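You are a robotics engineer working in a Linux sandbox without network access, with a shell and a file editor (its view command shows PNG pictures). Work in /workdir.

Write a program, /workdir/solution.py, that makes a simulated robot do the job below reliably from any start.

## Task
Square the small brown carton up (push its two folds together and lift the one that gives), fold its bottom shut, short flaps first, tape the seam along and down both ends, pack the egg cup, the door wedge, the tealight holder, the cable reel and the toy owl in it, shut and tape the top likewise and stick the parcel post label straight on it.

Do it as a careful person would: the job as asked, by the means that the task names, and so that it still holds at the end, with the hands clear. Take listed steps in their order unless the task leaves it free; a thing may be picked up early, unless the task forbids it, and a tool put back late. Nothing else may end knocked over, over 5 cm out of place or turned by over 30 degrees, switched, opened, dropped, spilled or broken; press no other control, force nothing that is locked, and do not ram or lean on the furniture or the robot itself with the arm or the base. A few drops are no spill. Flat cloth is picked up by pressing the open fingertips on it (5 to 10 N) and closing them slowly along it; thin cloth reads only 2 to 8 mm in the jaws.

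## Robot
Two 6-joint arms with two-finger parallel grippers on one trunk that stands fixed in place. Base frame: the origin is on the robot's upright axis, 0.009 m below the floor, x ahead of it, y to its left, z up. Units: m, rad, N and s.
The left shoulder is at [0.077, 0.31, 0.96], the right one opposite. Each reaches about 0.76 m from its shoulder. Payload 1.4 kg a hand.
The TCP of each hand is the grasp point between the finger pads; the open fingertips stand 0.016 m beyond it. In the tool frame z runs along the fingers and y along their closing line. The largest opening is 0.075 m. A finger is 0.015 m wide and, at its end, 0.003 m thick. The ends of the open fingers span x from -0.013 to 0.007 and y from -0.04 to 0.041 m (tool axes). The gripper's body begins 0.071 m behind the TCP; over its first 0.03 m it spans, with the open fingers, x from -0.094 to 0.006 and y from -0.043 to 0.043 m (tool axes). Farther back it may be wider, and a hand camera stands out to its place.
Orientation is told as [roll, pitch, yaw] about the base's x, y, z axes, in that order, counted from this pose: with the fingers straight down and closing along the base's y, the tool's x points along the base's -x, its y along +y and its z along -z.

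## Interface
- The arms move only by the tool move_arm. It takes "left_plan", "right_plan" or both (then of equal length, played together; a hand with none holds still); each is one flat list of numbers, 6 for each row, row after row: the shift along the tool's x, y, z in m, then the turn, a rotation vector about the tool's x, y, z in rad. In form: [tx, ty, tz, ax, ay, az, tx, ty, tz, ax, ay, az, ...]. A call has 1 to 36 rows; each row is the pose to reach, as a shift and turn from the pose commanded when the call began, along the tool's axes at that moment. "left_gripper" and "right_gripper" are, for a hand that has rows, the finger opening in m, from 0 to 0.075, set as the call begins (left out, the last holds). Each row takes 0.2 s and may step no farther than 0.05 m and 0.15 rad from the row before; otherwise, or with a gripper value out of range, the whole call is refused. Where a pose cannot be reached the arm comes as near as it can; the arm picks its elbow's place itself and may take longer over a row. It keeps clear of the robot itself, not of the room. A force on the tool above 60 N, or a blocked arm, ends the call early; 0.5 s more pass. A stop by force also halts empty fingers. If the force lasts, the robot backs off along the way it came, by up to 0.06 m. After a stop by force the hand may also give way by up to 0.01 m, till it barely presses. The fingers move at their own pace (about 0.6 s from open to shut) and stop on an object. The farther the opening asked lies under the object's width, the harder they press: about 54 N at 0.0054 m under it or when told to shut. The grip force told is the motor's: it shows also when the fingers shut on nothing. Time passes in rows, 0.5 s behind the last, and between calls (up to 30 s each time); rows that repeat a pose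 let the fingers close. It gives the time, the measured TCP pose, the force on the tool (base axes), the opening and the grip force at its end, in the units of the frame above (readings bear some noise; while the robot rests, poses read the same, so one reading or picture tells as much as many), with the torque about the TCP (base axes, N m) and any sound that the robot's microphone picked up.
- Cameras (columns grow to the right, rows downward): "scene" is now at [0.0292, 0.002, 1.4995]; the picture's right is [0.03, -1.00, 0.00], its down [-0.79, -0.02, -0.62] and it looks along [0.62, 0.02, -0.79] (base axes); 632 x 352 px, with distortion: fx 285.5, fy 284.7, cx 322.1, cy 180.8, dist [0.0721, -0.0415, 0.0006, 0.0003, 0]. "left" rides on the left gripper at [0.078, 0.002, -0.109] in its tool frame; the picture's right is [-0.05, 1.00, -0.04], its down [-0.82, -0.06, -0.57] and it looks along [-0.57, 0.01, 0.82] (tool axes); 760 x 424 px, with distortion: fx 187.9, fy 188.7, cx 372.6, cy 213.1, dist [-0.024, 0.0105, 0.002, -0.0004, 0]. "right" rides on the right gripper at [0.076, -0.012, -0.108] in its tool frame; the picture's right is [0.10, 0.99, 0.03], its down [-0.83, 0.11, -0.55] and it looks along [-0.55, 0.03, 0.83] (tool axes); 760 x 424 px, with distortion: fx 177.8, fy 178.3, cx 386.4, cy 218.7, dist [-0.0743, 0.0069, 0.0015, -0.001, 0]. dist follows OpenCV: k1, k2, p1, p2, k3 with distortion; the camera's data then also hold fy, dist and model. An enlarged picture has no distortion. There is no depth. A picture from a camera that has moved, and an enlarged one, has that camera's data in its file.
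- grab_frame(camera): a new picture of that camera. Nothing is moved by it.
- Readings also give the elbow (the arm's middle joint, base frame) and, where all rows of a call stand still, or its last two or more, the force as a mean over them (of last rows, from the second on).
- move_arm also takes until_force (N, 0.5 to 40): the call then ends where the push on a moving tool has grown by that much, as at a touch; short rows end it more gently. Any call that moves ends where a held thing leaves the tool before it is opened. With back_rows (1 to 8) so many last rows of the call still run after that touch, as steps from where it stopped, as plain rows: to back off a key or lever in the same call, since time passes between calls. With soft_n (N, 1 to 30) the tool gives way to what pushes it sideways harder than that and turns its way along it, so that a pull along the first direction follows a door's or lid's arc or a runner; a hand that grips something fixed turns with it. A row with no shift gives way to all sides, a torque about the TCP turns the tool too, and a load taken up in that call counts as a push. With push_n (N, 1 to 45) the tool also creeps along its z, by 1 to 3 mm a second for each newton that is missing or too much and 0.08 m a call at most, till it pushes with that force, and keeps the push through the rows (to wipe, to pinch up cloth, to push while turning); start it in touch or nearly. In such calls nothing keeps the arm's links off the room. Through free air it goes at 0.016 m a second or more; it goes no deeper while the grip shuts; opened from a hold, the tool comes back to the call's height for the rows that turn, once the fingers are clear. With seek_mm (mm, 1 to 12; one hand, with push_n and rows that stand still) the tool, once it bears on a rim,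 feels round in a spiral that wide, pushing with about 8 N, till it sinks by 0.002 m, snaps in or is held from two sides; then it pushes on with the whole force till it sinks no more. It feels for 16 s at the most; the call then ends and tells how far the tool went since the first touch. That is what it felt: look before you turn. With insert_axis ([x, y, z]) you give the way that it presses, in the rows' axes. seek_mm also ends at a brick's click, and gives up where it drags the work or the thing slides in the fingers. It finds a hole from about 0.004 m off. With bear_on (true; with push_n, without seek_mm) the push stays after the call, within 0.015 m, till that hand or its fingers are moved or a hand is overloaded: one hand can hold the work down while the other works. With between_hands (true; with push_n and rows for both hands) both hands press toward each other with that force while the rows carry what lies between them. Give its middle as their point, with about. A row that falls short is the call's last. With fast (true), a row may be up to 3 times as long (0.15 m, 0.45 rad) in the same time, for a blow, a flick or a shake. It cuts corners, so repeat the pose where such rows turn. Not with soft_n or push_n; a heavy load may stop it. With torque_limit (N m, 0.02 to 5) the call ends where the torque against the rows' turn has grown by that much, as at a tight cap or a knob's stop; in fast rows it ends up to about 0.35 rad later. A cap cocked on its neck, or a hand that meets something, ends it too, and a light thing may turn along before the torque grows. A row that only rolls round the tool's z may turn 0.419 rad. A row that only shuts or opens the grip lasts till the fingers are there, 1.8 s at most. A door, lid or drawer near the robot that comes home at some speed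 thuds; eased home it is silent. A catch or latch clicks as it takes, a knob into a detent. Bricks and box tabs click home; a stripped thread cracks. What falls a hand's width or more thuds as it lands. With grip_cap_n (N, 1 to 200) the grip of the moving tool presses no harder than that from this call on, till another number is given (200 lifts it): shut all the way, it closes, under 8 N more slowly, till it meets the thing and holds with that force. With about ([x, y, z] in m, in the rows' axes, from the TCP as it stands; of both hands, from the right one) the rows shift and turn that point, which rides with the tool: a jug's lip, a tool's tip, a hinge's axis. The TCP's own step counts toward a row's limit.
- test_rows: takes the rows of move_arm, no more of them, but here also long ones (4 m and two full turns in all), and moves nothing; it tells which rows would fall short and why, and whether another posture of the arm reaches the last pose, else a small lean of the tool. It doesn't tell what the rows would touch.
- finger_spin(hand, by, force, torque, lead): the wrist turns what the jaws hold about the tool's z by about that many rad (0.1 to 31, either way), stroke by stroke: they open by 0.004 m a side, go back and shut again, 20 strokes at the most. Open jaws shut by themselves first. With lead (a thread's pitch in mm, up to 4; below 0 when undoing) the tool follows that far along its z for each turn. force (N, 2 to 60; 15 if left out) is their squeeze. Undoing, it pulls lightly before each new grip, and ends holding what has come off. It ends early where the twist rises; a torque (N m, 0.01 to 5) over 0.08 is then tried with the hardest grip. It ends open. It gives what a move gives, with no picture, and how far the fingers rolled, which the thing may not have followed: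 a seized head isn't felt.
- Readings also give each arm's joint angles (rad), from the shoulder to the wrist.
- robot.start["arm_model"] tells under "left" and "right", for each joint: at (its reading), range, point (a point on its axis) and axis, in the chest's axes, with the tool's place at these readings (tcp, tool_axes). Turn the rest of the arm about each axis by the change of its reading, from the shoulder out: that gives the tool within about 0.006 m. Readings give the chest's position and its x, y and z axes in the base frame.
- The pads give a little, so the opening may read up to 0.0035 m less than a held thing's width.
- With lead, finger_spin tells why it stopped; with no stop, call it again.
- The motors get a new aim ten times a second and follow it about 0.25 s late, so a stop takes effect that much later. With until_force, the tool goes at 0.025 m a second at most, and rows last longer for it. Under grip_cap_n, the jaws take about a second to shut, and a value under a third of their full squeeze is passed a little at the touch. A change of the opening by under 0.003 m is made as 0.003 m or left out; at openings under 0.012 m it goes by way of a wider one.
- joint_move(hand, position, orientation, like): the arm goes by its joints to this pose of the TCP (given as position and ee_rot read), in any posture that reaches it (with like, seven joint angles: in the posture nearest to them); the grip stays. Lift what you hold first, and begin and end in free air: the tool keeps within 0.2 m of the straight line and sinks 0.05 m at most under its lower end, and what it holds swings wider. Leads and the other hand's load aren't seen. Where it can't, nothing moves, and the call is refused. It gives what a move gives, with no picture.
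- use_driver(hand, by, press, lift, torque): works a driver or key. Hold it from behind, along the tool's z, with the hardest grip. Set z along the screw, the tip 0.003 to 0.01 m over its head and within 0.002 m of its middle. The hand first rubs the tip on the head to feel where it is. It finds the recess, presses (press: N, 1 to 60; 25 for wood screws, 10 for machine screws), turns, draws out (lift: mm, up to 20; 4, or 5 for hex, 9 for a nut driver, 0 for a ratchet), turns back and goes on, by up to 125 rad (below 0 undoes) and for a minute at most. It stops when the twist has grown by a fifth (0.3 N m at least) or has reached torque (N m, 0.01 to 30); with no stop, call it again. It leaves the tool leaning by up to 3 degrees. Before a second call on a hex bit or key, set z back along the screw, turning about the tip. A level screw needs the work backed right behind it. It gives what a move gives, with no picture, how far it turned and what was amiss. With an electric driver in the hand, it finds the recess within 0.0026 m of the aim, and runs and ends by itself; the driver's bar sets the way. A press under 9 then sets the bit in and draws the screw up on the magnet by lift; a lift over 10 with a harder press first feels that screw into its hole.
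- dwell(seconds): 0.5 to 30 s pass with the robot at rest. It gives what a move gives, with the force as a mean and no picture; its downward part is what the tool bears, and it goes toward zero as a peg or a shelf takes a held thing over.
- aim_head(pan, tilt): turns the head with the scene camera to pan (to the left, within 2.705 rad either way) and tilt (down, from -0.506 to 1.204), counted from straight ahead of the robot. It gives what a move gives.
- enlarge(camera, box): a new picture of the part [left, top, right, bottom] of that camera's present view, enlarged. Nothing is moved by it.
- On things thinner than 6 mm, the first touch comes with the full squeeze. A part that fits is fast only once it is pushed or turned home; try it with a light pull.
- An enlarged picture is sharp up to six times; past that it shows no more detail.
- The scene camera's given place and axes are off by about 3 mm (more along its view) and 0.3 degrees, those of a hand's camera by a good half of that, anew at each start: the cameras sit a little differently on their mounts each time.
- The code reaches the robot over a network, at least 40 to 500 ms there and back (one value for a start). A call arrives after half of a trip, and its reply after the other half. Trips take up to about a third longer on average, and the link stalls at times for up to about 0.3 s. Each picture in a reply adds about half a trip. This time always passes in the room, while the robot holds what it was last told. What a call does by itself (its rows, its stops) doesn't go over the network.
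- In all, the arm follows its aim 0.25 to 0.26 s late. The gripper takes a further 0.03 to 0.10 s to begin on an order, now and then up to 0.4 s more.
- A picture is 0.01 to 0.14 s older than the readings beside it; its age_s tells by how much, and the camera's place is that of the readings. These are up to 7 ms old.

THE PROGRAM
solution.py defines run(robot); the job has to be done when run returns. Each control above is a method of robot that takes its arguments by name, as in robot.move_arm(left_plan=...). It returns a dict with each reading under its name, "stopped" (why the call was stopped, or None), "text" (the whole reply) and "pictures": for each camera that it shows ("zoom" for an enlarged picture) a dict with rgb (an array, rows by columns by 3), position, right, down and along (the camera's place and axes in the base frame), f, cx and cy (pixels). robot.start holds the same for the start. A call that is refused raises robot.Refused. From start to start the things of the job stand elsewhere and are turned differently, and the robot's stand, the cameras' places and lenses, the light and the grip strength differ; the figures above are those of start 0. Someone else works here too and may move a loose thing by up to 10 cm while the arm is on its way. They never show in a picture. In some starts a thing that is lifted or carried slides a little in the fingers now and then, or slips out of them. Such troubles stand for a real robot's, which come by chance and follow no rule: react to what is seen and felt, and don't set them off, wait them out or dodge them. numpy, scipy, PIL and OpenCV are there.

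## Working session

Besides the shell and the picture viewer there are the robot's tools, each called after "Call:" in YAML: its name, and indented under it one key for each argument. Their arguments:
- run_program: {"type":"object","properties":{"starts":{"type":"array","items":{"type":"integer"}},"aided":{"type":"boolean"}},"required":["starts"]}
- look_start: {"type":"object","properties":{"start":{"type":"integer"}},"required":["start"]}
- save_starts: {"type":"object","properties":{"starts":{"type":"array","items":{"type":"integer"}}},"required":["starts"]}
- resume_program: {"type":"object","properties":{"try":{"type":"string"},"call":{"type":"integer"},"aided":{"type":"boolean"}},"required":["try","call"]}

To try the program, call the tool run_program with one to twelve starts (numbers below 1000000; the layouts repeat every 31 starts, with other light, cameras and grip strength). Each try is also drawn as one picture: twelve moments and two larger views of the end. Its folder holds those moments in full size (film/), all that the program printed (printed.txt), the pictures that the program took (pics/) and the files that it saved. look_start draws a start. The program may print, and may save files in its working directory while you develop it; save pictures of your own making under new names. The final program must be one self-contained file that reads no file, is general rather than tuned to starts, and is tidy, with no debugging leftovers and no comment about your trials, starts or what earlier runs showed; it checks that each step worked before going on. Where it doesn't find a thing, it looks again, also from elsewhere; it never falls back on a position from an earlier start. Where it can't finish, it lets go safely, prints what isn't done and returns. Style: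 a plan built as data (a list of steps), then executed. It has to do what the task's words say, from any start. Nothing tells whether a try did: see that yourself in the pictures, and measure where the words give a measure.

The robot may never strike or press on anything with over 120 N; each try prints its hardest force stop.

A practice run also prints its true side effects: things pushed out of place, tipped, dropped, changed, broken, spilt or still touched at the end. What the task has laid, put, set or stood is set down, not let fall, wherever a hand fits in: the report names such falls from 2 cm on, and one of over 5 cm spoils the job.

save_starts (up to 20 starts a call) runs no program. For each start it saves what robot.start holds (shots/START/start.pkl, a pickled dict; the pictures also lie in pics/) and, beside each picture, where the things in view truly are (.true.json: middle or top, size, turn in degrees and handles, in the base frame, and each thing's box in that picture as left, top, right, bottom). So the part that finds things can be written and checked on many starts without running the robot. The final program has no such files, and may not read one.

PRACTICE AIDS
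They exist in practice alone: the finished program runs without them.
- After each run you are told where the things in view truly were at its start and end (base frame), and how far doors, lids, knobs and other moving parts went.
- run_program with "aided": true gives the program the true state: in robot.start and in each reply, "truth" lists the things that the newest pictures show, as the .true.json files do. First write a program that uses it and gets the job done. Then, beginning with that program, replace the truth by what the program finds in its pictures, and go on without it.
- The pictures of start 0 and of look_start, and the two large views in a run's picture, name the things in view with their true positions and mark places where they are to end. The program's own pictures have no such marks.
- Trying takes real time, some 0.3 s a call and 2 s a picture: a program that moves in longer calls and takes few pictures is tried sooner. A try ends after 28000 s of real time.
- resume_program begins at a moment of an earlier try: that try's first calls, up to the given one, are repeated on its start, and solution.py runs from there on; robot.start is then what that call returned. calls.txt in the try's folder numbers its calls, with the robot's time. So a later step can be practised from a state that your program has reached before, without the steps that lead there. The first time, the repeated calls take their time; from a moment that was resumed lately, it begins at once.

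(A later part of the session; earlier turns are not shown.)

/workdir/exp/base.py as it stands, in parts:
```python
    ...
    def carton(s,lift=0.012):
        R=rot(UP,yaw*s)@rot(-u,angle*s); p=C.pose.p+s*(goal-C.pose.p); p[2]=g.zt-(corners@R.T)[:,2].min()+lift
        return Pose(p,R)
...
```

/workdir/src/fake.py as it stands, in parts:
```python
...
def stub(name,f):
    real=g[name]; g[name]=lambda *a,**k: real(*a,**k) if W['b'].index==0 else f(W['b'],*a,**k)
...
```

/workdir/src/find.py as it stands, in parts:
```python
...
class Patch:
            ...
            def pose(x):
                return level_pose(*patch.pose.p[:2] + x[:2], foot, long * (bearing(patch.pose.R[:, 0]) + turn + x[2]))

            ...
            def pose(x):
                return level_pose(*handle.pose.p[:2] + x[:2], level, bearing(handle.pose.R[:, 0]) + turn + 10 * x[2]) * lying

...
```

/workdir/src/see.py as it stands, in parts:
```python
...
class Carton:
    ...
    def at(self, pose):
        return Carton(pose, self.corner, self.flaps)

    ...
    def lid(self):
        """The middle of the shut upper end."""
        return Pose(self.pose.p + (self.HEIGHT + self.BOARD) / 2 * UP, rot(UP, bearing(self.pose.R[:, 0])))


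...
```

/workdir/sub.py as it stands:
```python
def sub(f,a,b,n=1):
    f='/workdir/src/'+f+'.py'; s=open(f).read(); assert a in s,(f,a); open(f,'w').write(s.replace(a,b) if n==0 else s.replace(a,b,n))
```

```bash
cd /workdir && cat src/square.py src/carry.py src/fold.py
```

```text
from handle import *  # LOCAL

# ---------------------------------------------------------------- squaring the carton up
# Poses here are told from the lying carton's left fold on the table, with x toward the right fold; angles are in degrees.

FORK = 0.05


def left_fold(bench):
    carton = bench.carton
    return level_pose(*carton.wall(FAR).p[:2], bench.level, bearing(carton.pose.R[:, 0])) * Pose(-Carton.LENGTH / 2 * AHEAD)


def right_fold(angle):
    return Carton.LENGTH * AHEAD + Carton.WIDTH * leaning(AHEAD, (90 + angle) * DEG)


def lying(fold, angle):
    return Carton(flat_carton(*fold.at(right_fold(angle) / 2), bearing(fold.R[:, 0])).pose, angle * DEG).resting(fold.p[2])


def anvil(slant, tilt):
    """The left fingertips, on the table against the left fold."""
    way = heading(slant * DEG)
    return fingertips(vec(-0.003 - 0.007 * abs(way[1]), 0, 0.002), leaning(way, tilt * DEG), np.cross(way, UP))


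def lifter(slant, tilt, angle=2):
    """The right fingertips against the right fold."""
    way = -heading(-slant * DEG)
    return fingertips(right_fold(angle) + (0.003 + 0.005 * abs(way[1]) + angle * 3e-5) * AHEAD, leaning(way, (tilt + angle / 10) * DEG), np.cross(UP, way))


def fork(slant, angle):
    """The open right fingers astride the raised fold."""
    inward, half = leaning(-AHEAD, (90 - angle / 2) * DEG), angle / 2 * DEG
    point = right_fold(angle) + Carton.BOARD * UP + (FORK / 2 * math.cos(half) - Carton.BOARD) / math.sin(half) * inward
    return fingertips(point, inward + math.tan(slant * DEG) * LEFT, -LEFT)


def squaring_place(bench):
    """Where the left fold should lie for both hands to have room and the carton to be stood up afterwards."""
    now, boxes = left_fold(bench), [box for name in ('feeder', 'tray', 'leaflet') for box in bench.rig.obstacles[name]]
    sheet = [(u, v, 0.01) for u in np.linspace(0, 0.37, 9) for v in np.linspace(-0.127, 0.127, 6)]
    folds = [now] + [level_pose(x, y, bench.level, yaw * DEG) for x in np.arange(0.35, 0.55, 0.015)
                     for y in np.arange(-0.26, 0.07, 0.015) for yaw in (-104, -97, -90, -83, -76)]

    def unfit(fold):
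        inset = bench.table.local(fold.at([(0, 0, 0), right_fold(0)]))
        room = min(box.distance(fold.at(sheet)).min() for box in boxes)
        return (8 * shortfall(room, 0.02) + 3 * shortfall(inset[:, 0].min(), 0.1) + 4 * shortfall(inset[1, 1] - 0.25, 0.17)
                + 3 * shortfall(fold.at(0.11, 0, 0)[0] - 0.36, 0.08) + abs(bearing(fold.R[:, 0]) - ACROSS)
                + norm(fold.p - now.p) + 0.25 * (fold is not now))

    costs = vec(*map(unfit, folds))
    for hand, pose, slants in zip(HANDS, (anvil, lifter), ((0, 18), (10, 35))):
        costs += rate(bench.rig, hand, {(fold, slant): slant / 100 for fold in folds for slant in slants},
                      lambda fold, slant: [fold * pose(slant, 36).moved(x * AHEAD) for x in (-0.015, 0.015)],
                      0, None, ('carton', 'arm', 'table', 'tape gun')).reshape(-1, 2).min(1)
    log('squaring', now, folds[costs.argmin()], '%.2f' % costs.min())  # DEV
    return folds[costs.argmin()]


def touch_folds(bench, fold, poses):
    """Sets the fingertips down beside the folds; at the flat carton, they then slide in along the table."""
    rig, inward = bench.rig, {'left': 0.012 * AHEAD, 'right': -0.012 * AHEAD}
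    beside, against = ({h: fold * poses[h].moved(way * inward[h]) for h in HANDS} for way in (-1, 1))
    bring(rig, {h: beside[h].moved(0.04 * UP) for h in HANDS}, {'left': 0.0, 'right': 0.01})
    bench.confirm_carton()
    sliding = {h: [beside[h], Aim(beside[h], -2.2 * UP), Aim(against[h], -2.2 * UP)] for h in HANDS}
    rig.move(sliding if bench.carton.corner < 10 * DEG else beside, step=0.008, rest=1)
    return beside


def slide(bench, goal):
    """Slides the flat carton over the table between the fingertips."""
    rig, fold, poses = bench.rig, left_fold(bench), {}
    for hand, pose in zip(HANDS, (anvil, lifter)):
        options = {(slant, tilt): abs(slant) / 100 + abs(tilt - 30) / 100 for slant in range(-30, 91, 10) for tilt in range(10, 46, 5)}
        poses[hand] = pose(*choose(rig, hand, options, lambda *o: [end * pose(*o).moved(x * AHEAD) for end in (fold, goal) for x in (-0.012, 0.012)],
                                   0.01, None, ('carton', 'arm', 'table'))[0])
    beside, carried = touch_folds(bench, fold, poses), goal * fold.inv()
    bench.expect(lying(goal, 2))
    holds = {h: (fold * poses[h]).moved((rig.pose(h).p[2] - rig.aim[h].p[2] + 0.001) * UP) for h in HANDS}
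    rig.move({h: [Aim(holds[h], force * fold.R[:, 0])] * 3 + [Aim(carried * holds[h], force * goal.R[:, 0])]
              for h, force in zip(HANDS, (5, -5))}, step=0.008, turn=0.04, rest=2)
    state(bench, [np.round((rig.pose(h).p - rig.aim[h].p) * 1000) for h in HANDS])  # DEV
    rig.move({h: [carried * beside[h], carried * beside[h].moved(0.05 * UP)] for h in HANDS}, step=0.012)
    rig.park()
    bench.find_carton()


def square_up(bench):
    """Pushes the folds together, lifts the right one, and holds the walls bent past square so that they stay square."""
    rig, goal, ignore = bench.rig, bench.squaring_place, ('carton', 'arm', 'table')
    for slack in (0.012, 0.025):
        fold = left_fold(bench)
        if bench.carton.corner < 10 * DEG and (norm(fold.p - goal.p) > slack or fold.angle_to(goal) > 7 * slack):
            slide(bench, goal)
    fold, corner = left_fold(bench), bench.carton.corner / DEG
    along = fold.R[:, 0]
    left, _ = choose(rig, 'left', {(slant, tilt): slant / 100 + abs(tilt - 40) / 40 for slant in range(0, 41, 5) for tilt in (30, 35, 40, 45, 50)},
                     lambda *o: [fold * anvil(*o).moved(-0.012 * AHEAD), fold * anvil(*o)], 0, [lying(fold, 92).panels(), ()], ignore)
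    right, _ = choose(rig, 'right', {(slant, 35): abs(slant) / 100 for slant in range(-30, 61, 10)},
                      lambda *o: [fold * lifter(*o).moved(0.012 * AHEAD)] + [fold * lifter(*o, angle) for angle in (45, 85)], 0.01, None, ignore)
    (slant,), _ = choose(rig, 'right', {(slant,): slant / 50 for slant in range(0, 31, 5)},
                         lambda slant: [fold * fork(slant, angle) for angle in (90, 135)], FORK, None, ignore)
    stop = fold * anvil(*left)

    def play(lefts, rights, leeway=0.03):
        rig.move({'left': lefts, 'right': rights}, step=0.01, rest=2)
        state(bench, [np.round((rig.pose(h).p - rig.aim[h].p) * 1000) for h in HANDS])  # DEV
        require(max(norm(rig.pose(h).p - rig.aim[h].p) for h in HANDS) < leeway, 'a fingertip has slipped off its fold')

    def push(*stages):
        play([Aim(stop, 0.8 * force * along - (9 if angle < 60 else 4) * UP) for angle, force in stages],
             [Aim(fold * lifter(*right, angle), -force * along) for angle, force in stages])

    def bearing_down(*stages):
        return [Aim(fold * fork(slant, angle), -across * along - down * UP) for angle, across, down in stages]

    touch_folds(bench, fold, {'left': anvil(*left), 'right': lifter(*right, corner)})
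    bench.expect(lying(fold, 92), bench.carton, lying(fold, 25), lying(fold, 55))
    if corner < 10:
        play(Aim(stop, 6 * along - 9 * UP), Aim(fold * lifter(*right), -7 * along - 3 * UP))
        push((6, 10), (10, 13), (12, 17 + 2 * bench.attempt))
        push((20, 13), (30, 9))
        push((40, 6), (50, 4), (60, 3))
    push(*[(angle, 2.5) for angle in np.linspace(corner if corner >= 10 else 60, 86, 5)])
    rig.grip('right', FORK, 2)
    play([rig.aim['left']] * 2 + [stop.back(0.09), stop.back(0.09).moved(-0.08 * along)],
         bearing_down((90, 2.5, 1), (99, 2, 10), (108, 0, 10), (116, 0, 8)), 0.05)
    play(rig.aim['left'], bearing_down((123, 0, 7), (130, 0, 6), (137, 0, 6)), 0.04)
    rig.wait(90)
    state(bench, 'held')  # DEV
    rig.move({'right': bearing_down((125, 0, 4), (112, 0, 2), (100, 0, 0)) + [fold * fork(slant, 95).back(0.06)]}, step=0.01)
    rig.park()
    require(abs(bench.find_carton().corner / DEG - 94) < 8 + 2 * bench.attempt, 'the carton is not square')
from fold import *  # LOCAL

# ---------------------------------------------------------------- taking things up and laying them down


def before(pose, gap):
    """Where the open fingers come to a pose from: from above, or from the side if one of them goes under the thing."""
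    return pose.back(gap) if abs(pose.R[2, 1]) > 0.7 else pose.moved(gap * UP)


def opening_for(pose, width):
    return min(0.075, width + 0.033 - 0.017 * pose.R[2, 1] ** 2)


def take_up(bench, hand, name, find, grip, width, squeeze):
    """Comes over a thing, looks once more from there, and lifts it. grip(thing) is the hand's pose on what find() gave."""
    rig, pose = bench.rig, grip(find())
    opening = opening_for(pose, width)
    rig.travel(hand, before(pose, 0.07), opening)
    planned, pose = pose, grip(find(hand))
    log('hover', name, np.round((pose.p - planned.p) * 1000), '%.1f' % (pose.angle_to(planned) / DEG))  # DEV
    require(norm(pose.p - planned.p) < 0.02 and pose.angle_to(planned) < 20 * DEG, 'the %s has been moved' % name)
    rig.move({hand: before(pose, 0.04)}, step=0.015)
    rig.true_up(hand)
    rig.move({hand: pose.moved(-0.004 * UP)}, step=0.012, rest=1)
    rig.grip(hand, 0, 7, grip_cap_n=squeeze)
    log('take', hand, name, rig.width(hand), '%.4f' % width, np.round((rig.pose(hand).p - pose.p) * 1000))  # DEV
    if not 0.5 * width < rig.width(hand) < 1.4 * width:
        rig.grip(hand, opening)
        raise Failed('the %s is not in the hand' % name)
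    bench.hold(hand, name, pose)
    rig.move({hand: pose.moved(0.07 * UP)}, step=0.015, rest=1)


def lay_down(bench, hand, pose):
    """Sets what the hand holds down on the table, with the hand in this pose."""
    rig = bench.rig
    rig.travel(hand, pose.moved(0.05 * UP))
    bench.confirm_load(hand)
    rig.move({hand: pose.moved(-0.003 * UP)}, step=0.008, rest=1)
    bench.let_go(hand, pose)
    rig.move({hand: pose.moved(-0.002 * UP)}, rest=2)
    rig.grip(hand, opening_for(pose, rig.width(hand)))
    rig.move({hand: before(pose, 0.075)}, step=0.015)
from square import *  # LOCAL

# ---------------------------------------------------------------- folding the flaps


def part_way(way, place):
    k = min(int(place), len(way) - 2)
    return way[k].toward(way[k + 1], place - k)


def bend(bench, ways, leaders):
    """Plays the touches only as fast as the leading fingertips get on, keeping those on their arcs."""
    rig, last = bench.rig, len(ways['left']) - 1
    places = np.linspace(0, last, 10 * last + 1)
    arcs = {h: np.array([part_way(ways[h], place).at(TIP) for place in places]) for h in leaders}
    done, gain, offsets = 0.0, 1.0, {h: np.zeros(3) for h in ways}
    for _ in range(3 * last):
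        goal, reached = min(done + 1.1, last), []
        rig.move({h: Aim(part_way(way, goal).moved(offsets[h]), np.clip(gain * part_way(way, min(done + 0.8, last)).force, -24, 24))
                  for h, way in ways.items()}, step=0.01, turn=0.09, rest=1)
        for h in leaders:
            misses = arcs[h] - rig.pose(h).at(TIP)
            k = norm(misses).argmin()
            offsets[h] = np.clip(offsets[h] + 0.8 * misses[k], -0.02, 0.02)
            reached.append(places[k])
            state(bench, '%.1f %.1f gain %.2f %s' % (goal, places[k], gain, np.round(misses[k] * 1000)))  # DEV
        if goal == last and min(reached) > last - 0.35:
            return
        if min(reached) < goal - 0.3:
            gain = min(1.5, 1.1 * gain)
        done = min(reached)
    raise Failed('a flap does not give')


def lift_off(bench):
    """Takes both hands up and away from the carton and looks at it."""
    rig = bench.rig
    rig.move({h: [eased(rig.aim[h]), rig.aim[h].moved(0.07 * UP)] for h in HANDS}, step=0.015)
    rig.park()
    return bench.find_carton()


def folding(carton, side, force, along=0.0):
    """Touches that fold a flap level (the far one by its edge), those that back the opposite wall, and the scenes."""
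    outward, pushes, backs, scenes = -carton.wall(side).R[:, 1], [], [], []
    for angle, share in zip(np.linspace(carton.flaps[1, side] / DEG, 90, 7), (0.15, 0.8, 1, 1, 1, 1, 1.3)):
        bent, slope = carton.folded({side: angle}), (max(angle, 42) if side == FAR else angle) * DEG
        point = bent.on_flap(side, 0, Carton.FLAP, along)[0] + 0.013 * leaning(outward, slope)
        pushes.append(Touch(point, share * force * leaning(outward, slope - 90 * DEG), side == FAR and angle < 50))
        backs.append(Touch(*carton.on_wall(side ^ 1, 0.3 + share * force * math.cos(slope), 0.035, -along / 3)))
        scenes.append(bent.panels())
    return pushes, backs, scenes


def crease(bench, flap, peak, force, offsets, pinches):
    """Pinches an upright flap and rolls it in to this peak, bearing down; a push would shear, slide or tip the carton."""
    carton, index, first, rest = bench.carton, 3 * flap + 2, bench.carton.flaps[1, flap] / DEG, peak / 2
    if first > 15:
        return
    stages = [(first, 0.05, 0), (first, 0, 0), (first + 2, 0, force), (rest, 0, force), (peak, 0, force), (rest, 0, 0), (rest, 0, 0), (rest, 0.055, 0)]
    boards = [carton.folded({flap: angle}).panels()[index] for angle, _, _ in stages]

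    def poses(offset, slant, side):
        turn = axes(leaning(AHEAD, slant * DEG), side * AHEAD)
        return [Aim(board.pose * Pose([side * offset, 0, 0.022 + rise], turn), -down * UP) for board, (_, rise, down) in zip(boards, stages)]

    options = {(offset, slant, side): abs(slant) / 100 + 2 * abs(offset) for offset in offsets for slant, side in pinches}
    others = [box for k, box in enumerate(carton.panels()) if k != index]
    lead_by_flap(bench, options, poses, carton.folded({flap: rest - 3}), [others] * len(stages))
    require(bench.carton.flaps[1, flap] > 15 * DEG, 'a flap has not creased')


def fold_short_flaps(bench, peak, seconds):
    """Card springs back, so both short flaps are bent well past level, to this peak, and held there."""
    rig = bench.rig
    set_carton(bench, bench.spot)
    for side in (LEFT_END, RIGHT_END):
        crease(bench, side, 55, 4, (-0.02, 0, 0.02, 0.04), PINCHES)
    carton = bench.carton

    def bent(angle):
        return carton.folded({LEFT_END: angle, RIGHT_END: angle})

    cartons = [bent(angle) for angle in np.linspace(min(carton.flaps[1, :2].min() / DEG, 60), peak, 7)]
    ways = steer(rig, {hand: [Touch(*c.on_flap(side, min(4, 1 + 1.5 * k))) for k, c in enumerate(cartons)]
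                       for side, hand in enumerate(HANDS)}, [c.panels() for c in cartons])
    take_hold(bench, ways)
    bench.expect(bent(90), carton)
    bend(bench, ways, HANDS)
    rig.wait(seconds)
    state(bench, 'held')  # DEV
    rig.move({h: [eased(aim, 0.004) for aim in ways[h][:1:-1]] for h in HANDS}, step=0.012)
    require(lift_off(bench).flaps[1, :2].min() > 70 * DEG, 'the short flaps have sprung back')


def fold_long_flaps(bench, peak, seconds):
    """The right hand draws the far flap in and pins it while the left one folds the near flap."""
    if bench.attempt and bench.carton.flaps[1, 2:].max() < 15 * DEG:
        fold_short_flaps(bench, peak + 4 * bench.attempt, seconds)
    set_carton(bench, bench.spot, ACROSS, 0.035)
    crease(bench, NEAR, 66, 9, (0.08, 0.088), [(-side * slant, side) for slant in (72, 80, 88) for side in (1, -1)])
    rig, carton = bench.rig, bench.carton
    drawn, backed, before = folding(carton, FAR, 6.3, -0.03)
    pushed, backs, after = folding(carton.folded({FAR: 90}), NEAR, 5.5, -0.01)
    pinned = [Touch(drawn[-1].point, 0.5 * back.force - 22 * UP) for back in backs]
    left, right = steer(rig, {'left': backed + pushed, 'right': drawn + pinned}, before + after).values()
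    take_hold(bench, {'left': left, 'right': right})
    bench.expect(carton.folded({FAR: 52}), carton.folded({FAR: 25}), carton)
    bend(bench, {'left': left[:7], 'right': right[:7]}, ['right'])
    rig.move({'left': [eased(left[6], 0.025), eased(left[7], 0.025)], 'right': right[7]}, step=0.012)
    rig.true_up('left')
    bench.expect(carton.folded({FAR: 52, NEAR: 52}), carton.folded({FAR: 52, NEAR: 25}), *bench.shapes)
    bend(bench, {'left': left[7:], 'right': right[7:]}, ['left'])
    rig.wait(30)
    require(lift_off(bench).flaps[1, 2:].min() > 40 * DEG, 'the long flaps have sprung back')
```

```bash
cd /workdir && cat src/touch.py src/pack.py && grep -n "def taped" -A22 src/find.py && grep -n "def see_ribbon" -A22 src/find.py
```

```text
from find import *  # LOCAL

# ---------------------------------------------------------------- choosing how to hold the hands

TIP = vec(0, 0, 0.011)
TIP_RADIUS = 0.006
UNREACHED = 1000.0


def all_turns(spacing=14 * DEG):
    """Tool axes, evenly spread, with the fingers anywhere from straight down to level."""
    turns = []
    for tilt in np.arange(0.5, 7) * spacing:
        for yaw in np.linspace(-math.pi, math.pi, round(2 * math.pi * math.sin(tilt) / spacing), endpoint=False):
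            z = leaning(heading(yaw), tilt)
            turns += [axes(z, rot(z, roll) @ -heading(yaw)) for roll in np.arange(16) * math.pi / 8]
    return np.array(turns)


TURNS = all_turns()


def shortfall(value, wanted):
    return np.maximum(1 - value / wanted, 0) ** 2


def strain(rig, hand, p, R, opening=0.0, boxes=(), ignore=()):
    """The postures for these poses, and how awkward each is: near the arm's limits, these boxes or anything else.

    The fingertips may touch the boxes. The rig's whim makes a repeated attempt choose differently."""
    q, slack = rig.arm[hand].solve(p, R)
    cost, kept = np.full(len(q), UNREACHED), slack > 0.02
    if kept.any():
        cost[kept] = 1.5 * shortfall(slack[kept], 0.3) + 2 * shortfall(rig.room(hand, q[kept], opening, ignore), 0.02)
    if kept.any() and boxes:
        middles, radii = rig.balls(hand, q[kept], opening)
        gaps = np.min([box.distance(middles) for box in boxes], 0) - radii
        cost[kept] += shortfall(gaps[:, np.r_[2:9, 11:18]].min(1), 0.008) + 2 * shortfall(gaps[:, 18:].min(1), 0.02)
    return q, cost + rig.whim * rig.random.random(len(q))


def rate(rig, hand, options, poses, opening=0.0, scenes=None, ignore=()):
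    """The options' own costs, with how ill poses(*option) suit the arm added to them."""
    costs = []
    for k, column in enumerate(zip(*(poses(*option) for option in options))):
        p, R = np.array([pose.p for pose in column]), np.array([pose.R for pose in column])
        costs.append(strain(rig, hand, p, R, opening, scenes[k] if scenes else (), ignore)[1])
    rig.costs = np.array(costs)  # DEV
    return np.max(costs, 0) + 0.3 * np.mean(costs, 0) + list(options.values())


def choose(rig, hand, options, *rating):
    """The best rated of the options, and its cost."""
    total = rate(rig, hand, options, *rating)
    log_choice(hand, list(options)[total.argmin()], total.min(), rig.costs[:, total.argmin()])  # DEV
    return list(options)[total.argmin()], total.min()


class Touch:
    """The shut fingers push on a point: with their tips, or with a flank just behind the tips if it is on an edge."""
    FLANKS = unit([[-.72, .1, -.69], [-.72, -.1, -.69], [0, .2, -1], [0, -.2, -1]])

    def __init__(self, point, force, on_edge=False):
        self.point, self.force, self.on_edge = point, force, on_edge

    def choices(self, rig, hand, boxes, ignore, keep=400):
        """The best poses for it, with their postures, balls and costs."""
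        p = self.point - TIP_RADIUS * unit(self.force) - TURNS @ TIP
        q, cost = strain(rig, hand, p, TURNS, 0.0, boxes, ignore)
        push = unit(self.force) @ TURNS
        cost += 5 * (push @ self.FLANKS.T).max(1) ** 2 + 0.3 * (1 + TURNS[:, 2, 2]) if self.on_edge else 0.3 * (1 - push[:, 2])
        best = np.argsort(cost)[:keep]
        if cost[best[0]] >= UNREACHED:
            raise Failed('the %s arm cannot reach there' % hand)
        middles, radii = rig.balls(hand, q[best], 0.0)
        return dict(p=p[best], R=TURNS[best], q=q[best], cost=cost[best], middles=middles, radii=radii)


def cheapest(rig, choices, others):
    """The cheapest smooth way through the stages' choices that stays off the other arm's balls."""
    total, steps = 0, []
    for k, choice in enumerate(choices):
        if k:
            sums = total + 2 * (((choice['q'][:, None] - choices[k - 1]['q']) * [1, .5, .5, 1, 1, .6]) ** 2).sum(-1)
            steps.append(sums.argmin(1))
            total = sums.min(1)
        total = total + choice['cost']
        if others:
            total = total + 3 * shortfall(rig.apart((choice['middles'], choice['radii']), others[k]), 0.055)
    picks = [int(total.argmin())]
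    for step in steps[::-1]:
        picks.insert(0, step[picks[0]])
    return total.min(), picks


def steer(rig, touches, scenes, ignore=()):
    """An aim for each touch of one hand or both; scenes holds the boxes that are about at each."""
    ignore = ('carton', *ignore) + (('arm',) if len(touches) == 2 else ())
    choices = {h: [t.choices(rig, h, boxes, ignore) for t, boxes in zip(touches[h], scenes)] for h in touches}
    results = []
    for order in itertools.permutations(touches):
        picks, costs, others = {}, {}, None
        for h in order * len(order):
            costs[h], picks[h] = cheapest(rig, choices[h], others)
            others = [(c['middles'][i], c['radii']) for c, i in zip(choices[h], picks[h])]
        results.append((sum(costs.values()), picks))
    picks = min(results, key=lambda r: r[0])[1]
    log('steer %.1f' % min(r[0] for r in results), *[h[0] + ' ' + ','.join('%.0f' % (10 * c['cost'][i]) for c, i in zip(choices[h], picks[h])) for h in touches])  # DEV
    return {h: [Aim(Pose(c['p'][i], c['R'][i]), t.force) for t, c, i in zip(touches[h], choices[h], picks[h])]
            for h in touches}


def eased(aim, gap=0.0):
    """An aim without its force, drawn back by this gap."""
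    return aim.moved(-gap * unit(aim.force))


def fingertips(point, z, x):
    """The pose with the ends of the fingers at this point."""
    return Pose(point, axes(z, x)).back(0.016)


def viewing_postures(rig, hand, points, side=UP, boxes=()):
    """Postures, best first, in which the hand's camera sees these points from near by and from about this side."""
    arm, view, middle = rig.arm[hand], rig.camera[hand], points.mean(0)
    postures = rig.random.uniform([-1.3, -.5, .8, -1.3, -1.3, -1.8], [1.3, 1.1, 2.6, 1.3, 1.3, 1.8], (60000, 6))
    p, R = arm.chain(postures)[:2]
    away = p + R @ view.mount.p - middle
    postures = postures[(norm(away) < 0.5) & (unit(away) @ side > 0.55 + 0.4 * bool(boxes)) & ((unit(away) * R[..., 2]).sum(1) < -0.4)][:1500]
    rated = []
    for q in postures[rig.room(hand, postures) > 0.05] if len(postures) else ():
        view.pose, view.arms = arm.forward(q) * view.mount, rig.balls(hand, q)
        seen = view.shows(points, 15) & ~hidden(view, points) & (ray_depths(view.pose.p, points - view.pose.p, boxes) > 0.97)
        rated.append((seen.mean() - norm(view.pose.p - middle), q))
    if len(rated) < 6:
        raise Failed('the %s hand finds no place to look from' % hand)
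    log('viewing', hand, len(rated), '%.2f' % max(r[0] for r in rated))  # DEV
    return np.array([q for _, q in sorted(rated, key=lambda r: -r[0])])
from tape import *  # LOCAL

# ---------------------------------------------------------------- packing

# Where each thing goes on the carton's floor, the tilt at which the hand fits in with it there,
# and how high over its foot the fingertips can still hold it, which keeps them off the tray's rim.
SLOTS = {'egg cup': (0.005, -0.008, 0, 0.014), 'door wedge': (0.053, 0.034, 30, 0.013), 'tealight holder': (-0.056, -0.034, 32, 0.008),
         'cable reel': (0.058, -0.032, 32, 0.012), 'toy owl': (-0.04, 0.038, 22, 0.011)}


def gripping(item, yaw, tilt, roll=0, height=0.009, along=0.0):
    """The hand on a thing from above, tilted toward its camera's side, which faces this yaw in the thing's axes."""
    side = item.pose.R @ heading(yaw * DEG)
    R = rot(side, roll * DEG) @ axes(leaning(-side, tilt * DEG), side)
    height = max(height - 0.015 * abs(R[2, 1]), 0.001 + abs(R[2, 1]) * (item.half[1] + 0.004))
    return Pose(item.pose.at(along, 0, height - 0.016 * R[2, 2] - item.half[2]), R)


def grip_yaws(bench, name, item):
    """The sides that a thing can be taken from, each with how little room the fingertips have there."""
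    yaws, others = {}, [box for other, box in bench.items.items() if other != name]
    long = item.half[0] > 1.5 * item.half[1]
    for yaw in (-20, 0, 20, 160, 180, 200) if long else range(0, 360, 15):
        tips = item.pose.at(np.outer((-1, 1), (item.half[1] + 0.014) * heading((yaw + 90) * DEG)))
        gaps = [np.maximum(box.distance(tips), norm((tips - box.pose.p)[:, :2]) - box.half[0]).min() for box in others]
        gaps.append(abs((bench.tray.half - np.abs(bench.tray.pose.local(tips)))[:, :2].min()) if bench.tray.distance(item.pose.p) > 0.03
                    else max(0, (bench.tray.half - np.abs(bench.tray.pose.local(tips)))[:, :2].min()))
        yaws[yaw] = min(shortfall(min(gaps), 0.012), 2) + (0.3 if long and yaw % 180 else 0)
    return yaws, others


def grip_for_packing(bench, name, item):
    """The right hand's best side for a thing, at the tilt that it is packed with, and its cost."""
    tilt, (yaws, others) = SLOTS[name][2], grip_yaws(bench, name, item)
    return choose(bench.rig, 'right', {(yaw, tilt): cost for yaw, cost in yaws.items()},
                  lambda *o: [gripping(item, *o), gripping(item, *o).moved(0.07 * UP)], 0.075, [others] * 2, ('table', 'tray', 'arm', *ITEMS))


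def take_item(bench, hand, name, *grip):
    take_up(bench, hand, name, lambda hand=None: bench.find_item(name, hand), lambda item: gripping(item, *grip),
            2 * bench.items[name].half[1], 14)


def pass_over(bench, name):
    """The left hand sets a thing down where the right one reaches it."""
    rig, item = bench.rig, bench.items[name]
    yaws, others = grip_yaws(bench, name, item)
    spot = bench.free_spot(bench.packing_spot + (0.01, 0.22), 0.07, 0.06, [name])
    hold = SLOTS[name][3], item.half[1] - item.half[0]

    def set_down(turn):
        return Box(level_pose(*spot, bench.level + item.half[2], turn * DEG), item.half)

    def best(options, pose):
        return choose(rig, 'left', options, lambda *o: [pose(*o), pose(*o).moved(0.07 * UP)], 0.075,
                      [others + rig.obstacles['table'] + [bench.tray]] * 2, ('table', 'tray', 'arm', *ITEMS))[0]

    grip = best({(yaw, tilt, roll, *hold): abs(tilt - 15) / 100 + abs(roll) / 30 + yaws[yaw]
                 for yaw in yaws for tilt in range(-20, 56, 6) for roll in range(-40, 41, 10)}, lambda *o: gripping(item, *o))
    turn, = best({(turn - grip[0],): grip_for_packing(bench, name, set_down(turn))[1] for turn in range(45, 256, 15)},
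                 lambda turn: gripping(set_down(turn), *grip))
    take_item(bench, 'left', name, *grip)
    lay_down(bench, 'left', gripping(set_down(turn), *grip))
    rig.park()


def way_in(bench, pose):
    """Poses that lead down to this one in the carton, keeping the hand off its flaps as far as there is room."""
    rig, carton = bench.rig, bench.carton
    middles, radii = rig.balls('right', rig.arm['right'].inverse([pose])[0][0])
    local, inner = carton.pose.local(middles), vec(Carton.LENGTH, Carton.WIDTH) / 2
    way = []
    for lift, margins in ((0.2, (.03, .03)), (0.16, (.03, .03)), (0.125, (.02, .03)), (0.09, (.02, .02)), (0.06, (.02, .01))):
        low = local[:, 2] - radii + min(lift, 0.16) < Carton.HEIGHT / 2 + Carton.FLAP + 0.02
        least = margins - inner - (local[low, :2] - radii[low, None]).min(0)
        most = inner - margins - (local[low, :2] + radii[low, None]).max(0)
        shift = np.where(least < most, np.clip(0, least, most), (least + most) / 2)
        way.append(pose.moved(carton.pose.R @ np.r_[shift, lift]))
    return way + [pose.moved(0.045 * UP), pose.moved(-0.003 * UP)]


def put_in(bench, name):
    rig, carton, half = bench.rig, bench.carton, bench.items[name].half
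    x, y, tilt, _ = SLOTS[name]
    slot = Box(Pose(np.r_[carton.pose.at(x, y, 0)[:2], bench.level + 0.008 + half[2]], carton.lid().R), half)
    way = way_in(bench, gripping(slot, 180 * (x > 0), tilt).turned(carton.pose.R[:, 0], 4.5 * y))
    rig.travel('right', way[0])
    bench.confirm_carton()
    bench.confirm_load('right')
    gone = way[:1]
    try:
        for pose in way[1:]:
            rig.move({'right': pose}, step=0.012, rest=1)
            state(bench, np.round((rig.pose('right').p - pose.p) * 1000))  # DEV
            require(rig.pose('right').p[2] < pose.p[2] + 0.018, 'the hand has caught on the carton')
            gone.append(pose)
        rig.grip('right', min(0.075, rig.width('right') + 0.012))
        bench.let_go('right', way[-1])
    finally:
        rig.move({'right': gone[::-1]}, step=0.015)


def is_packed(bench, name):
    """Whether the right hand's camera sees the thing in the carton."""
    carton = bench.carton
    floor = carton.pose.at([(x, y, -0.02) for x in (-0.07, 0, 0.07) for y in (-0.04, 0.04)])
    view = bench.hand_view('right', floor, UP, carton.panels())
    bench.rig.park()
    colour = DEEP_YELLOW if ITEMS[name][0] is YELLOW else ITEMS[name][0]
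    found = patches(view, opened(coloured(view, bench.level, colour), 3), floor[0, 2], 0.0003, 0.008)
    log('packed?', name, [(np.round(carton.pose.local(p.pose.p)[:2], 3), round(p.area, 4)) for p in found], true_item(bench, name))  # DEV
    return any(np.all(np.abs(carton.pose.local(patch.pose.p)[:2]) < (0.115, 0.08)) for patch in found)


def pack(bench, name):
    if not bench.attempt or see_item(bench.overview(), bench.level, name, bench.floor) or not is_packed(bench, name):
        set_carton(bench, bench.packing_spot, ACROSS, 0.035)
        bench.rig.park()
        grip, cost = grip_for_packing(bench, name, bench.find_item(name))
        if cost > 0.6:
            pass_over(bench, name)
            grip, cost = grip_for_packing(bench, name, bench.find_item(name))
        bench.find_carton()
        take_item(bench, 'right', name, *grip)
        put_in(bench, name)
        require(is_packed(bench, name), 'the %s is not to be seen in the carton' % name)
    del bench.items[name]
    bench.rig.obstacles.pop(name, None)
    bench.find_carton()
368:def taped(view, level, lid, points):
369-    """At which of these points, in the lid's axes, there is tape, which is of a deeper colour than the card on both sides."""
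370-    saturation = cv2.GaussianBlur(shades(view, level)[..., 1], (0, 0), 1.5)
371-    on, beside = (trace(view, saturation, lid.at(points[:, None] + np.outer((-aside, aside), LEFT))) for aside in (0.007, 0.055))
372-    log('tape', np.round(on.max(1) - np.median(beside.max(1)), 2))  # DEV
373-    return on.max(1) > np.median(beside.max(1)) + 0.1
374-
375-
376-def see_ribbon(view, level, roller):
377-    """How far along this pose's y the tape runs over the roller's top, by its edge against the roller's dark end."""
378-    steps = np.arange(-0.05, 0.002, 0.001)
379-    profile = trace(view, warmth(view, level), roller.at([[(x, y, 0) for x in (-0.003, 0, 0.003, 0.006)] for y in steps])).mean(1)
380-    return steps[2 + (profile[4:] - profile[:-4]).argmax()] + 0.024
376:def see_ribbon(view, level, roller):
377-    """How far along this pose's y the tape runs over the roller's top, by its edge against the roller's dark end."""
378-    steps = np.arange(-0.05, 0.002, 0.001)
379-    profile = trace(view, warmth(view, level), roller.at([[(x, y, 0) for x in (-0.003, 0, 0.003, 0.006)] for y in steps])).mean(1)
380-    return steps[2 + (profile[4:] - profile[:-4]).argmax()] + 0.024
```

```bash
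cd /workdir && cat sub.py && cat > tmp/e.py <<'E'
from sub import sub
sub('fake', """g['taped_share']=lambda v,l,p,a: 1.0*((p.mean(0)-W['b'].carton.pose.p)@W['taped']>0)""",
"""g['taped']=lambda v,l,lid,p: np.full(len(p),(lid.at(p).mean(0)-W['b'].carton.pose.p)@W['taped']>0)
g['see_ribbon']=lambda *a:0; stub('fit_carton',lambda b,v,l,c,*a,**k:(c,1))""")
sub('dev', "b.rig.__dict__.setdefault('random',np.random.default_rng(0))", "b.rig.__dict__.setdefault('random',np.random.default_rng(0)); b.__dict__.setdefault('lane',0.0)")
E
PYTHONPATH=. python3 tmp/e.py; ./mk FAILS=8 && time ./dry 9 11
```

```text
def sub(f,a,b,n=1):
    f='/workdir/src/'+f+'.py'; s=open(f).read(); assert a in s,(f,a); open(f,'w').write(s.replace(a,b) if n==0 else s.replace(a,b,n))
9 sim 2050 s, cpu 55 s 
  squaring [0.35 -0.17 0.74 102.5] [0.41 -0.21 0.74 83.0] 2.22 
  square_up r [60, 35] 2.74 [1.9 0. 0. ] 
  lead right [25, 70, 20, 1] 2.41 
  label plan ((4.85), 'right', (1, -20), 36, (32, 180, -1, 0))
11
real	0m56.253s
user	1m37.497s
sys	0m4.841s
```

```bash
cd /workdir && sed -n '/^class Arm/,$p' src/kin.py
```

```text
class Arm:
    """An arm's kinematics. Its joints: swivel, shoulder, elbow, wrist pitch, wrist yaw and roll."""
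    LINKS = np.array([[0.02, 0, 0], [0, 0, 0.264], [0.245, 0, 0.06], [0, 0, -0.074], [0, 0, 0], [-0.044, 0, -0.1663]])
    SHAFTS = (2, 1, 1, 1, 0, 2)
    ZERO = vec(0, 0, 1, 1, 0, 0) * math.pi / 2
    LOW = vec(-2.5, -1.536, 0.035, -1.536, -1.536, -2.059)
    HIGH = vec(2.5, 2.059, 3.054, 1.536, 1.536, 2.059)
    STIFFNESS = vec(80, 80, 80, 10, 10, 10)
    FRICTION = vec(0.3, 1.2, 0.8, 0.05, 0.07, 0.04)
    WAYS = unit([way for way in itertools.product((-1, 0, 1), repeat=3) if any(way)])
    # balls (x, y, z, radius) that cover a finger and the rest of the hand, in the tool's axes
    FINGER = np.array([[0, .002, .011, .006], [-.004, .003, -.001, .009], [-.001, .006, -.018, .010],
                       [-.018, .005, -.014, .010], [-.005, .009, -.036, .013], [-.033, .008, -.03, .012],
                       [-.008, .014, -.058, .016], [-.048, .012, -.048, .014], [-.072, .014, -.066, .016]])
    HAND = np.array([[x, y, -.088, .02] for x in (-.008, -.043, -.078) for y in (-.027, 0, .027)] +
                    [[-.044, 0, -.12, .032], [-.044, 0, -.166, .045], [.015, 0, -.125, .012],
                     [.045, 0, -.125, .012], [.085, 0, -.122, .028]])
    # among all the balls: the camera and what is held, those at the shoulder and those from there to past the elbow
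    OUTRIGGERS, SHOULDER, UPPER = slice(31, -9), slice(-9, -7), slice(-9, -2)

    def __init__(self, hand):
        self.side = 1 if hand == 'right' else -1
        self.shift = np.zeros(3)

    @property
    def base(self):
        return vec(0.06, -0.3 * self.side, 0.96) + self.shift

    def joints(self, reading):
        s = self.side
        return vec(s * reading[0], reading[1], reading[3], reading[4], s * (math.pi / 2 - reading[5]), -s * reading[6])

    def chain(self, q):
        """The tool's place and axes, and each joint's place and shaft; q may be an array of postures."""
        q = np.asarray(q, float) - self.ZERO
        p, R = self.base + np.zeros(q.shape[:-1] + (3,)), np.eye(3)
        points, shafts = [], []
        for i, shaft in enumerate(self.SHAFTS):
            R = R @ spins(shaft, q[..., i])
            points.append(p)
            shafts.append(R[..., shaft])
            p = p + R @ self.LINKS[i]
        return p, R @ R_DOWN, np.stack(points, -2), np.stack(shafts, -2)

    def forward(self, q):
        return Pose(*self.chain(q)[:2])

    def inverse(self, poses):
        """The postures for a list of poses, and the room (rad) that each has to the arm's limits."""
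        return self.solve(np.array([pose.p for pose in poses]), np.array([pose.R for pose in poses]))

    def solve(self, p, R):
        R = R @ R_DOWN
        wrist = p - R @ self.LINKS[5] - self.base
        swivel = np.arctan2(wrist[:, 1], wrist[:, 0])
        M = spins(2, -swivel) @ R
        pitch = wrap(np.arctan2(M[:, 0, 2], M[:, 2, 2]) + 1.0) - 1.0
        link = -self.LINKS[3, 2]
        out = norm(wrist[:, :2]) - self.LINKS[0, 0] + link * np.sin(pitch)
        up = wrist[:, 2] + link * np.cos(pitch)
        upper, fore = self.LINKS[1, 2], norm(self.LINKS[2])
        cosine = (out ** 2 + up ** 2 - upper ** 2 - fore ** 2) / (2 * upper * fore)
        bend = np.arccos(np.clip(cosine, -1, 1))
        shoulder = np.arctan2(out, up) - np.arctan2(fore * np.sin(bend), upper + fore * np.cos(bend))
        elbow = bend + math.atan2(self.LINKS[2, 2], self.LINKS[2, 0])
        q = np.column_stack([swivel, shoulder, elbow, pitch + math.pi - shoulder - elbow,
                             -np.arcsin(np.clip(M[:, 1, 2], -1, 1)), np.arctan2(M[:, 1, 0], M[:, 1, 1])])
        stretch = 8 * (upper + fore - np.hypot(out, up))
        return q, np.minimum(np.minimum(q - self.LOW, self.HIGH - q).min(1), stretch)

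    def reachable(self, pose):
        """The pose itself or, if it is just out of reach, the same place with the tool turned as little as need be."""
        for angle in np.arange(0, 25, 1.5) * DEG:
            R = Rotation.from_rotvec(angle * self.WAYS).as_matrix() @ pose.R
            slack = self.solve(pose.p, R)[1]
            if slack.max() > 0:
                return Pose(pose.p, R[slack.argmax()])
        raise Failed('the %s arm cannot reach there' % HANDS[self.side > 0])

    def torques(self, q, force, point):
        """What the joints must give for the tool to exert this force at a point given in its own axes."""
        p, R, points, shafts = self.chain(q)
        at = p + np.einsum('...ij,...j->...i', R, point)
        return np.einsum('...ji,...i->...j', np.cross(shafts, at[..., None, :] - points), force)

    def balls(self, q, opening, held=None):
        """Middles and radii of balls that cover the fingers (first), the hand, what it holds and the links."""
        p, R, points, _ = self.chain(q)
        finger = self.FINGER + [0, opening / 2, 0, 0]
        local = np.vstack([finger, finger * [1, -1, 1, 1], self.HAND] + ([] if held is None else [held]))
        middles = [p[..., None, :] + np.einsum('...ij,kj->...ki', R, local[:, :3])]
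        for joint, shares in ((1, (0.0, 0.25, 0.5, 0.75, 1.0)), (2, (0.25, 0.5, 0.75, 1.0))):
            a, b = points[..., joint, None, :], points[..., joint + 1, None, :]
            middles.append(a + vec(*shares)[:, None] * (b - a))
        return np.concatenate(middles, -2), np.r_[local[:, 3], .055, .05, .045, .045, .06, .065, .05, .04, .045]
```

```bash
cd /workdir && A='lw|.bf' ./lg 064_start9 170 | grep -v '^carton\|^ true\|^gun' | tail -45; grep -n "would meet" runs/06[0-4]_start*/log.txt | cut -c1-220 | head -20
```

```text
===== lay the tape gun aside attempt 0 call 60 t 108.5 cpu 5
squaring [0.355 -0.171 0.742 102.4] [0.425 -0.215 0.742 | -180.0 0.0 83.0] 1.82
choose gun_place r [0.36, -0.72, -130.0] 0.24 
choose move_gun 1 [0.360 -0.720 0.771 50.0] [15 -8 1] [15.0, 0.0, 1.0] -0.58 [0.4 2.4 0 ]
hover tape gun [2 -6 0] 0.3
take right tape gun 0.021 0.023 [0 -1 7]
===== square the carton up attempt 0 call 77 t 145.5 cpu 9
choose slide l [30, 30] 0.64 
choose slide r [0, 10] 0.20 
>> [([-4, 0, 4]), ([6, 2, -1])] [-1.1 -3 2.3] [-0.1 4.4 -0.2] [0.408, -0.308, 0.736] -95.0 0 bbf=0 fbf=0 lbf=0 lw=2 rbf=0
choose square_up l [15, 35] 0.38 
choose square_up r [60, 35] 2.93 [2.1 0 0 ]
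choose square_up r [10] 0.20 
>> [([0, -1, -5]), ([-2, 5, -2])] [-0.4 -5.7 -7.9] [0.4 5.6 -1.2] [0.408, -0.304, 0.735] -95.0 0 bbf=0 fbf=0 lbf=0 lw=2 rbf=0
>> [([-1, -2, -3]), ([2, 10, 0])] [-1.7 -11.8 -7.3] [1.2 15 0 ] [0.408, -0.303, 0.735] -95.0 0 bbf=0 fbf=0 lbf=0 lw=12 rbf=0
>> [([1, 0, -4]), ([-2, 9, 1])] [-0.8 -6.7 -8.1] [1.7 7.6 -1.2] [0.407, -0.303, 0.735] -96.0 0 bbf=0 fbf=0? lbf=0 lw=31 rbf=0
>> [([1, 1, -3]), ([0, 1, -2])] [-0.3 -2.7 -3.9] [0.4 2.9 0 ] [0.408, -0.304, 0.736] -95.0 1 bbf=0 fbf=0? lbf=0 lw=57 rbf=0
>> [([1, 1, -4]), ([0, 3, 1])] [-0.2 -2.3 -4 ] [0.5 1.5 0 ] [0.409, -0.304, 0.737] -95.0 1 bbf=0 fbf=0? lbf=0 lw=84 rbf=0
>> [([-2, -1, -7]), ([-6, -10, -22])] [-0.2 1.6 2.3] [0 0.5 -1.3] [0.397, -0.321, 0.735] -94.0 0 bbf=0 fbf=0? lbf=0 lw=131 rbf=0
>> [([-2, -1, -7]), ([-2, -6, 0])] [-0.2 1.6 2.3] [0.9 2.6 -11.1] [0.402, -0.282, 0.735] -95.0 0 bbf=0 fbf=0? lbf=0 lw=135 rbf=0
>> held [-0.2 1.6 2.3] [0.8 2.1 -10.1] [0.402, -0.28, 0.735] -95.0 0 bbf=0 fbf=0? lbf=0 lw=135 rbf=0
===== stand the carton bottom up attempt 0 call 105 t 320.9 cpu 10
choose lead right [25, 80, 10, 1] 2.93
 !! right hand out of reach, approached as far as the arm can: row 1 (row 1: the arm would meet the robot's body; short by 0.003 m and 0.035 rad)
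XXXXX the move was stopped: out of reach call 107
>> [-0.3 0 0.5] [0 0.1 0 ] [0.402, -0.28, 0.735] -95.0 0 bbf=0 fbf=0 lbf=0 lw=92 rbf=0
 !! right hand out of reach, approached as far as the arm can: row 5 (row 5: the arm would meet the robot's body; short by 0.006 m and 0.0 rad)
XXXXX the move was stopped: out of reach call 109
>> [-0.3 0 0.5] [0 0.1 0.1] [0.402, -0.28, 0.735] -95.0 0 bbf=0 fbf=0 lbf=0 lw=92 rbf=0
===== stand the carton bottom up attempt 2 call 113 t 343.1 cpu 11
choose lead right [25, 65, 10, 1] 3.25
 !! right hand out of reach, approached as far as the arm can: row 32 (row 32: the arm would meet the robot's body; short by 0.004 m and 0.017 rad)
XXXXX the move was stopped: out of reach call 114
>> [-0.3 0 0.5] [-1.1 0.2 0.4] [0.402, -0.28, 0.735] -95.0 0 bbf=0 fbf=0 lbf=0 lw=92 rbf=0
===== stand the carton bottom up attempt 3 call 118 t 361.3 cpu 12
choose lead right [25, 80, 10, 1] 3.09
 !! right hand out of reach, approached as far as the arm can: row 35 (row 35: the arm would meet the robot's body; short by 0.006 m and 0.035 rad)
XXXXX the move was stopped: out of reach call 119
>> [-0.3 0 0.5] [0.5 -0.2 -0.2] [0.402, -0.28, 0.735] -95.0 0 bbf=0 fbf=0 lbf=0 lw=92 rbf=0
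===== stand the carton bottom up attempt 4 call 123 t 379.9 cpu 14
choose lead right [25, 65, 10, 1] 3.20
 !! right hand out of reach, approached as far as the arm can: row 33 (row 33: the arm would meet the robot's body; short by 0.015 m and 0.035 rad)
XXXXX the move was stopped: out of reach call 124
>> [-0.3 0 0.5] [0.6 -0.2 -0.2] [0.402, -0.28, 0.735] -95.0 0 bbf=0 fbf=0 lbf=0 lw=92 rbf=0
===== let go attempt 0 call 125 t 388.1 cpu 14
runs/064_start9/log.txt:261:     !! right hand out of reach, approached as far as the arm can: row 1 (row 1: the arm would meet the robot's body; short by 0.003 m and 0.035 rad)
runs/064_start9/log.txt:267:     !! right hand out of reach, approached as far as the arm can: row 5 (row 5: the arm would meet the robot's body; short by 0.006 m and 0.0 rad)
runs/064_start9/log.txt:282:     !! right hand out of reach, approached as far as the arm can: row 32 (row 32: the arm would meet the robot's body; short by 0.004 m and 0.017 rad)
runs/064_start9/log.txt:297:     !! right hand out of reach, approached as far as the arm can: row 35 (row 35: the arm would meet the robot's body; short by 0.006 m and 0.035 rad)
runs/064_start9/log.txt:312:     !! right hand out of reach, approached as far as the arm can: row 33 (row 33: the arm would meet the robot's body; short by 0.015 m and 0.035 rad)
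```

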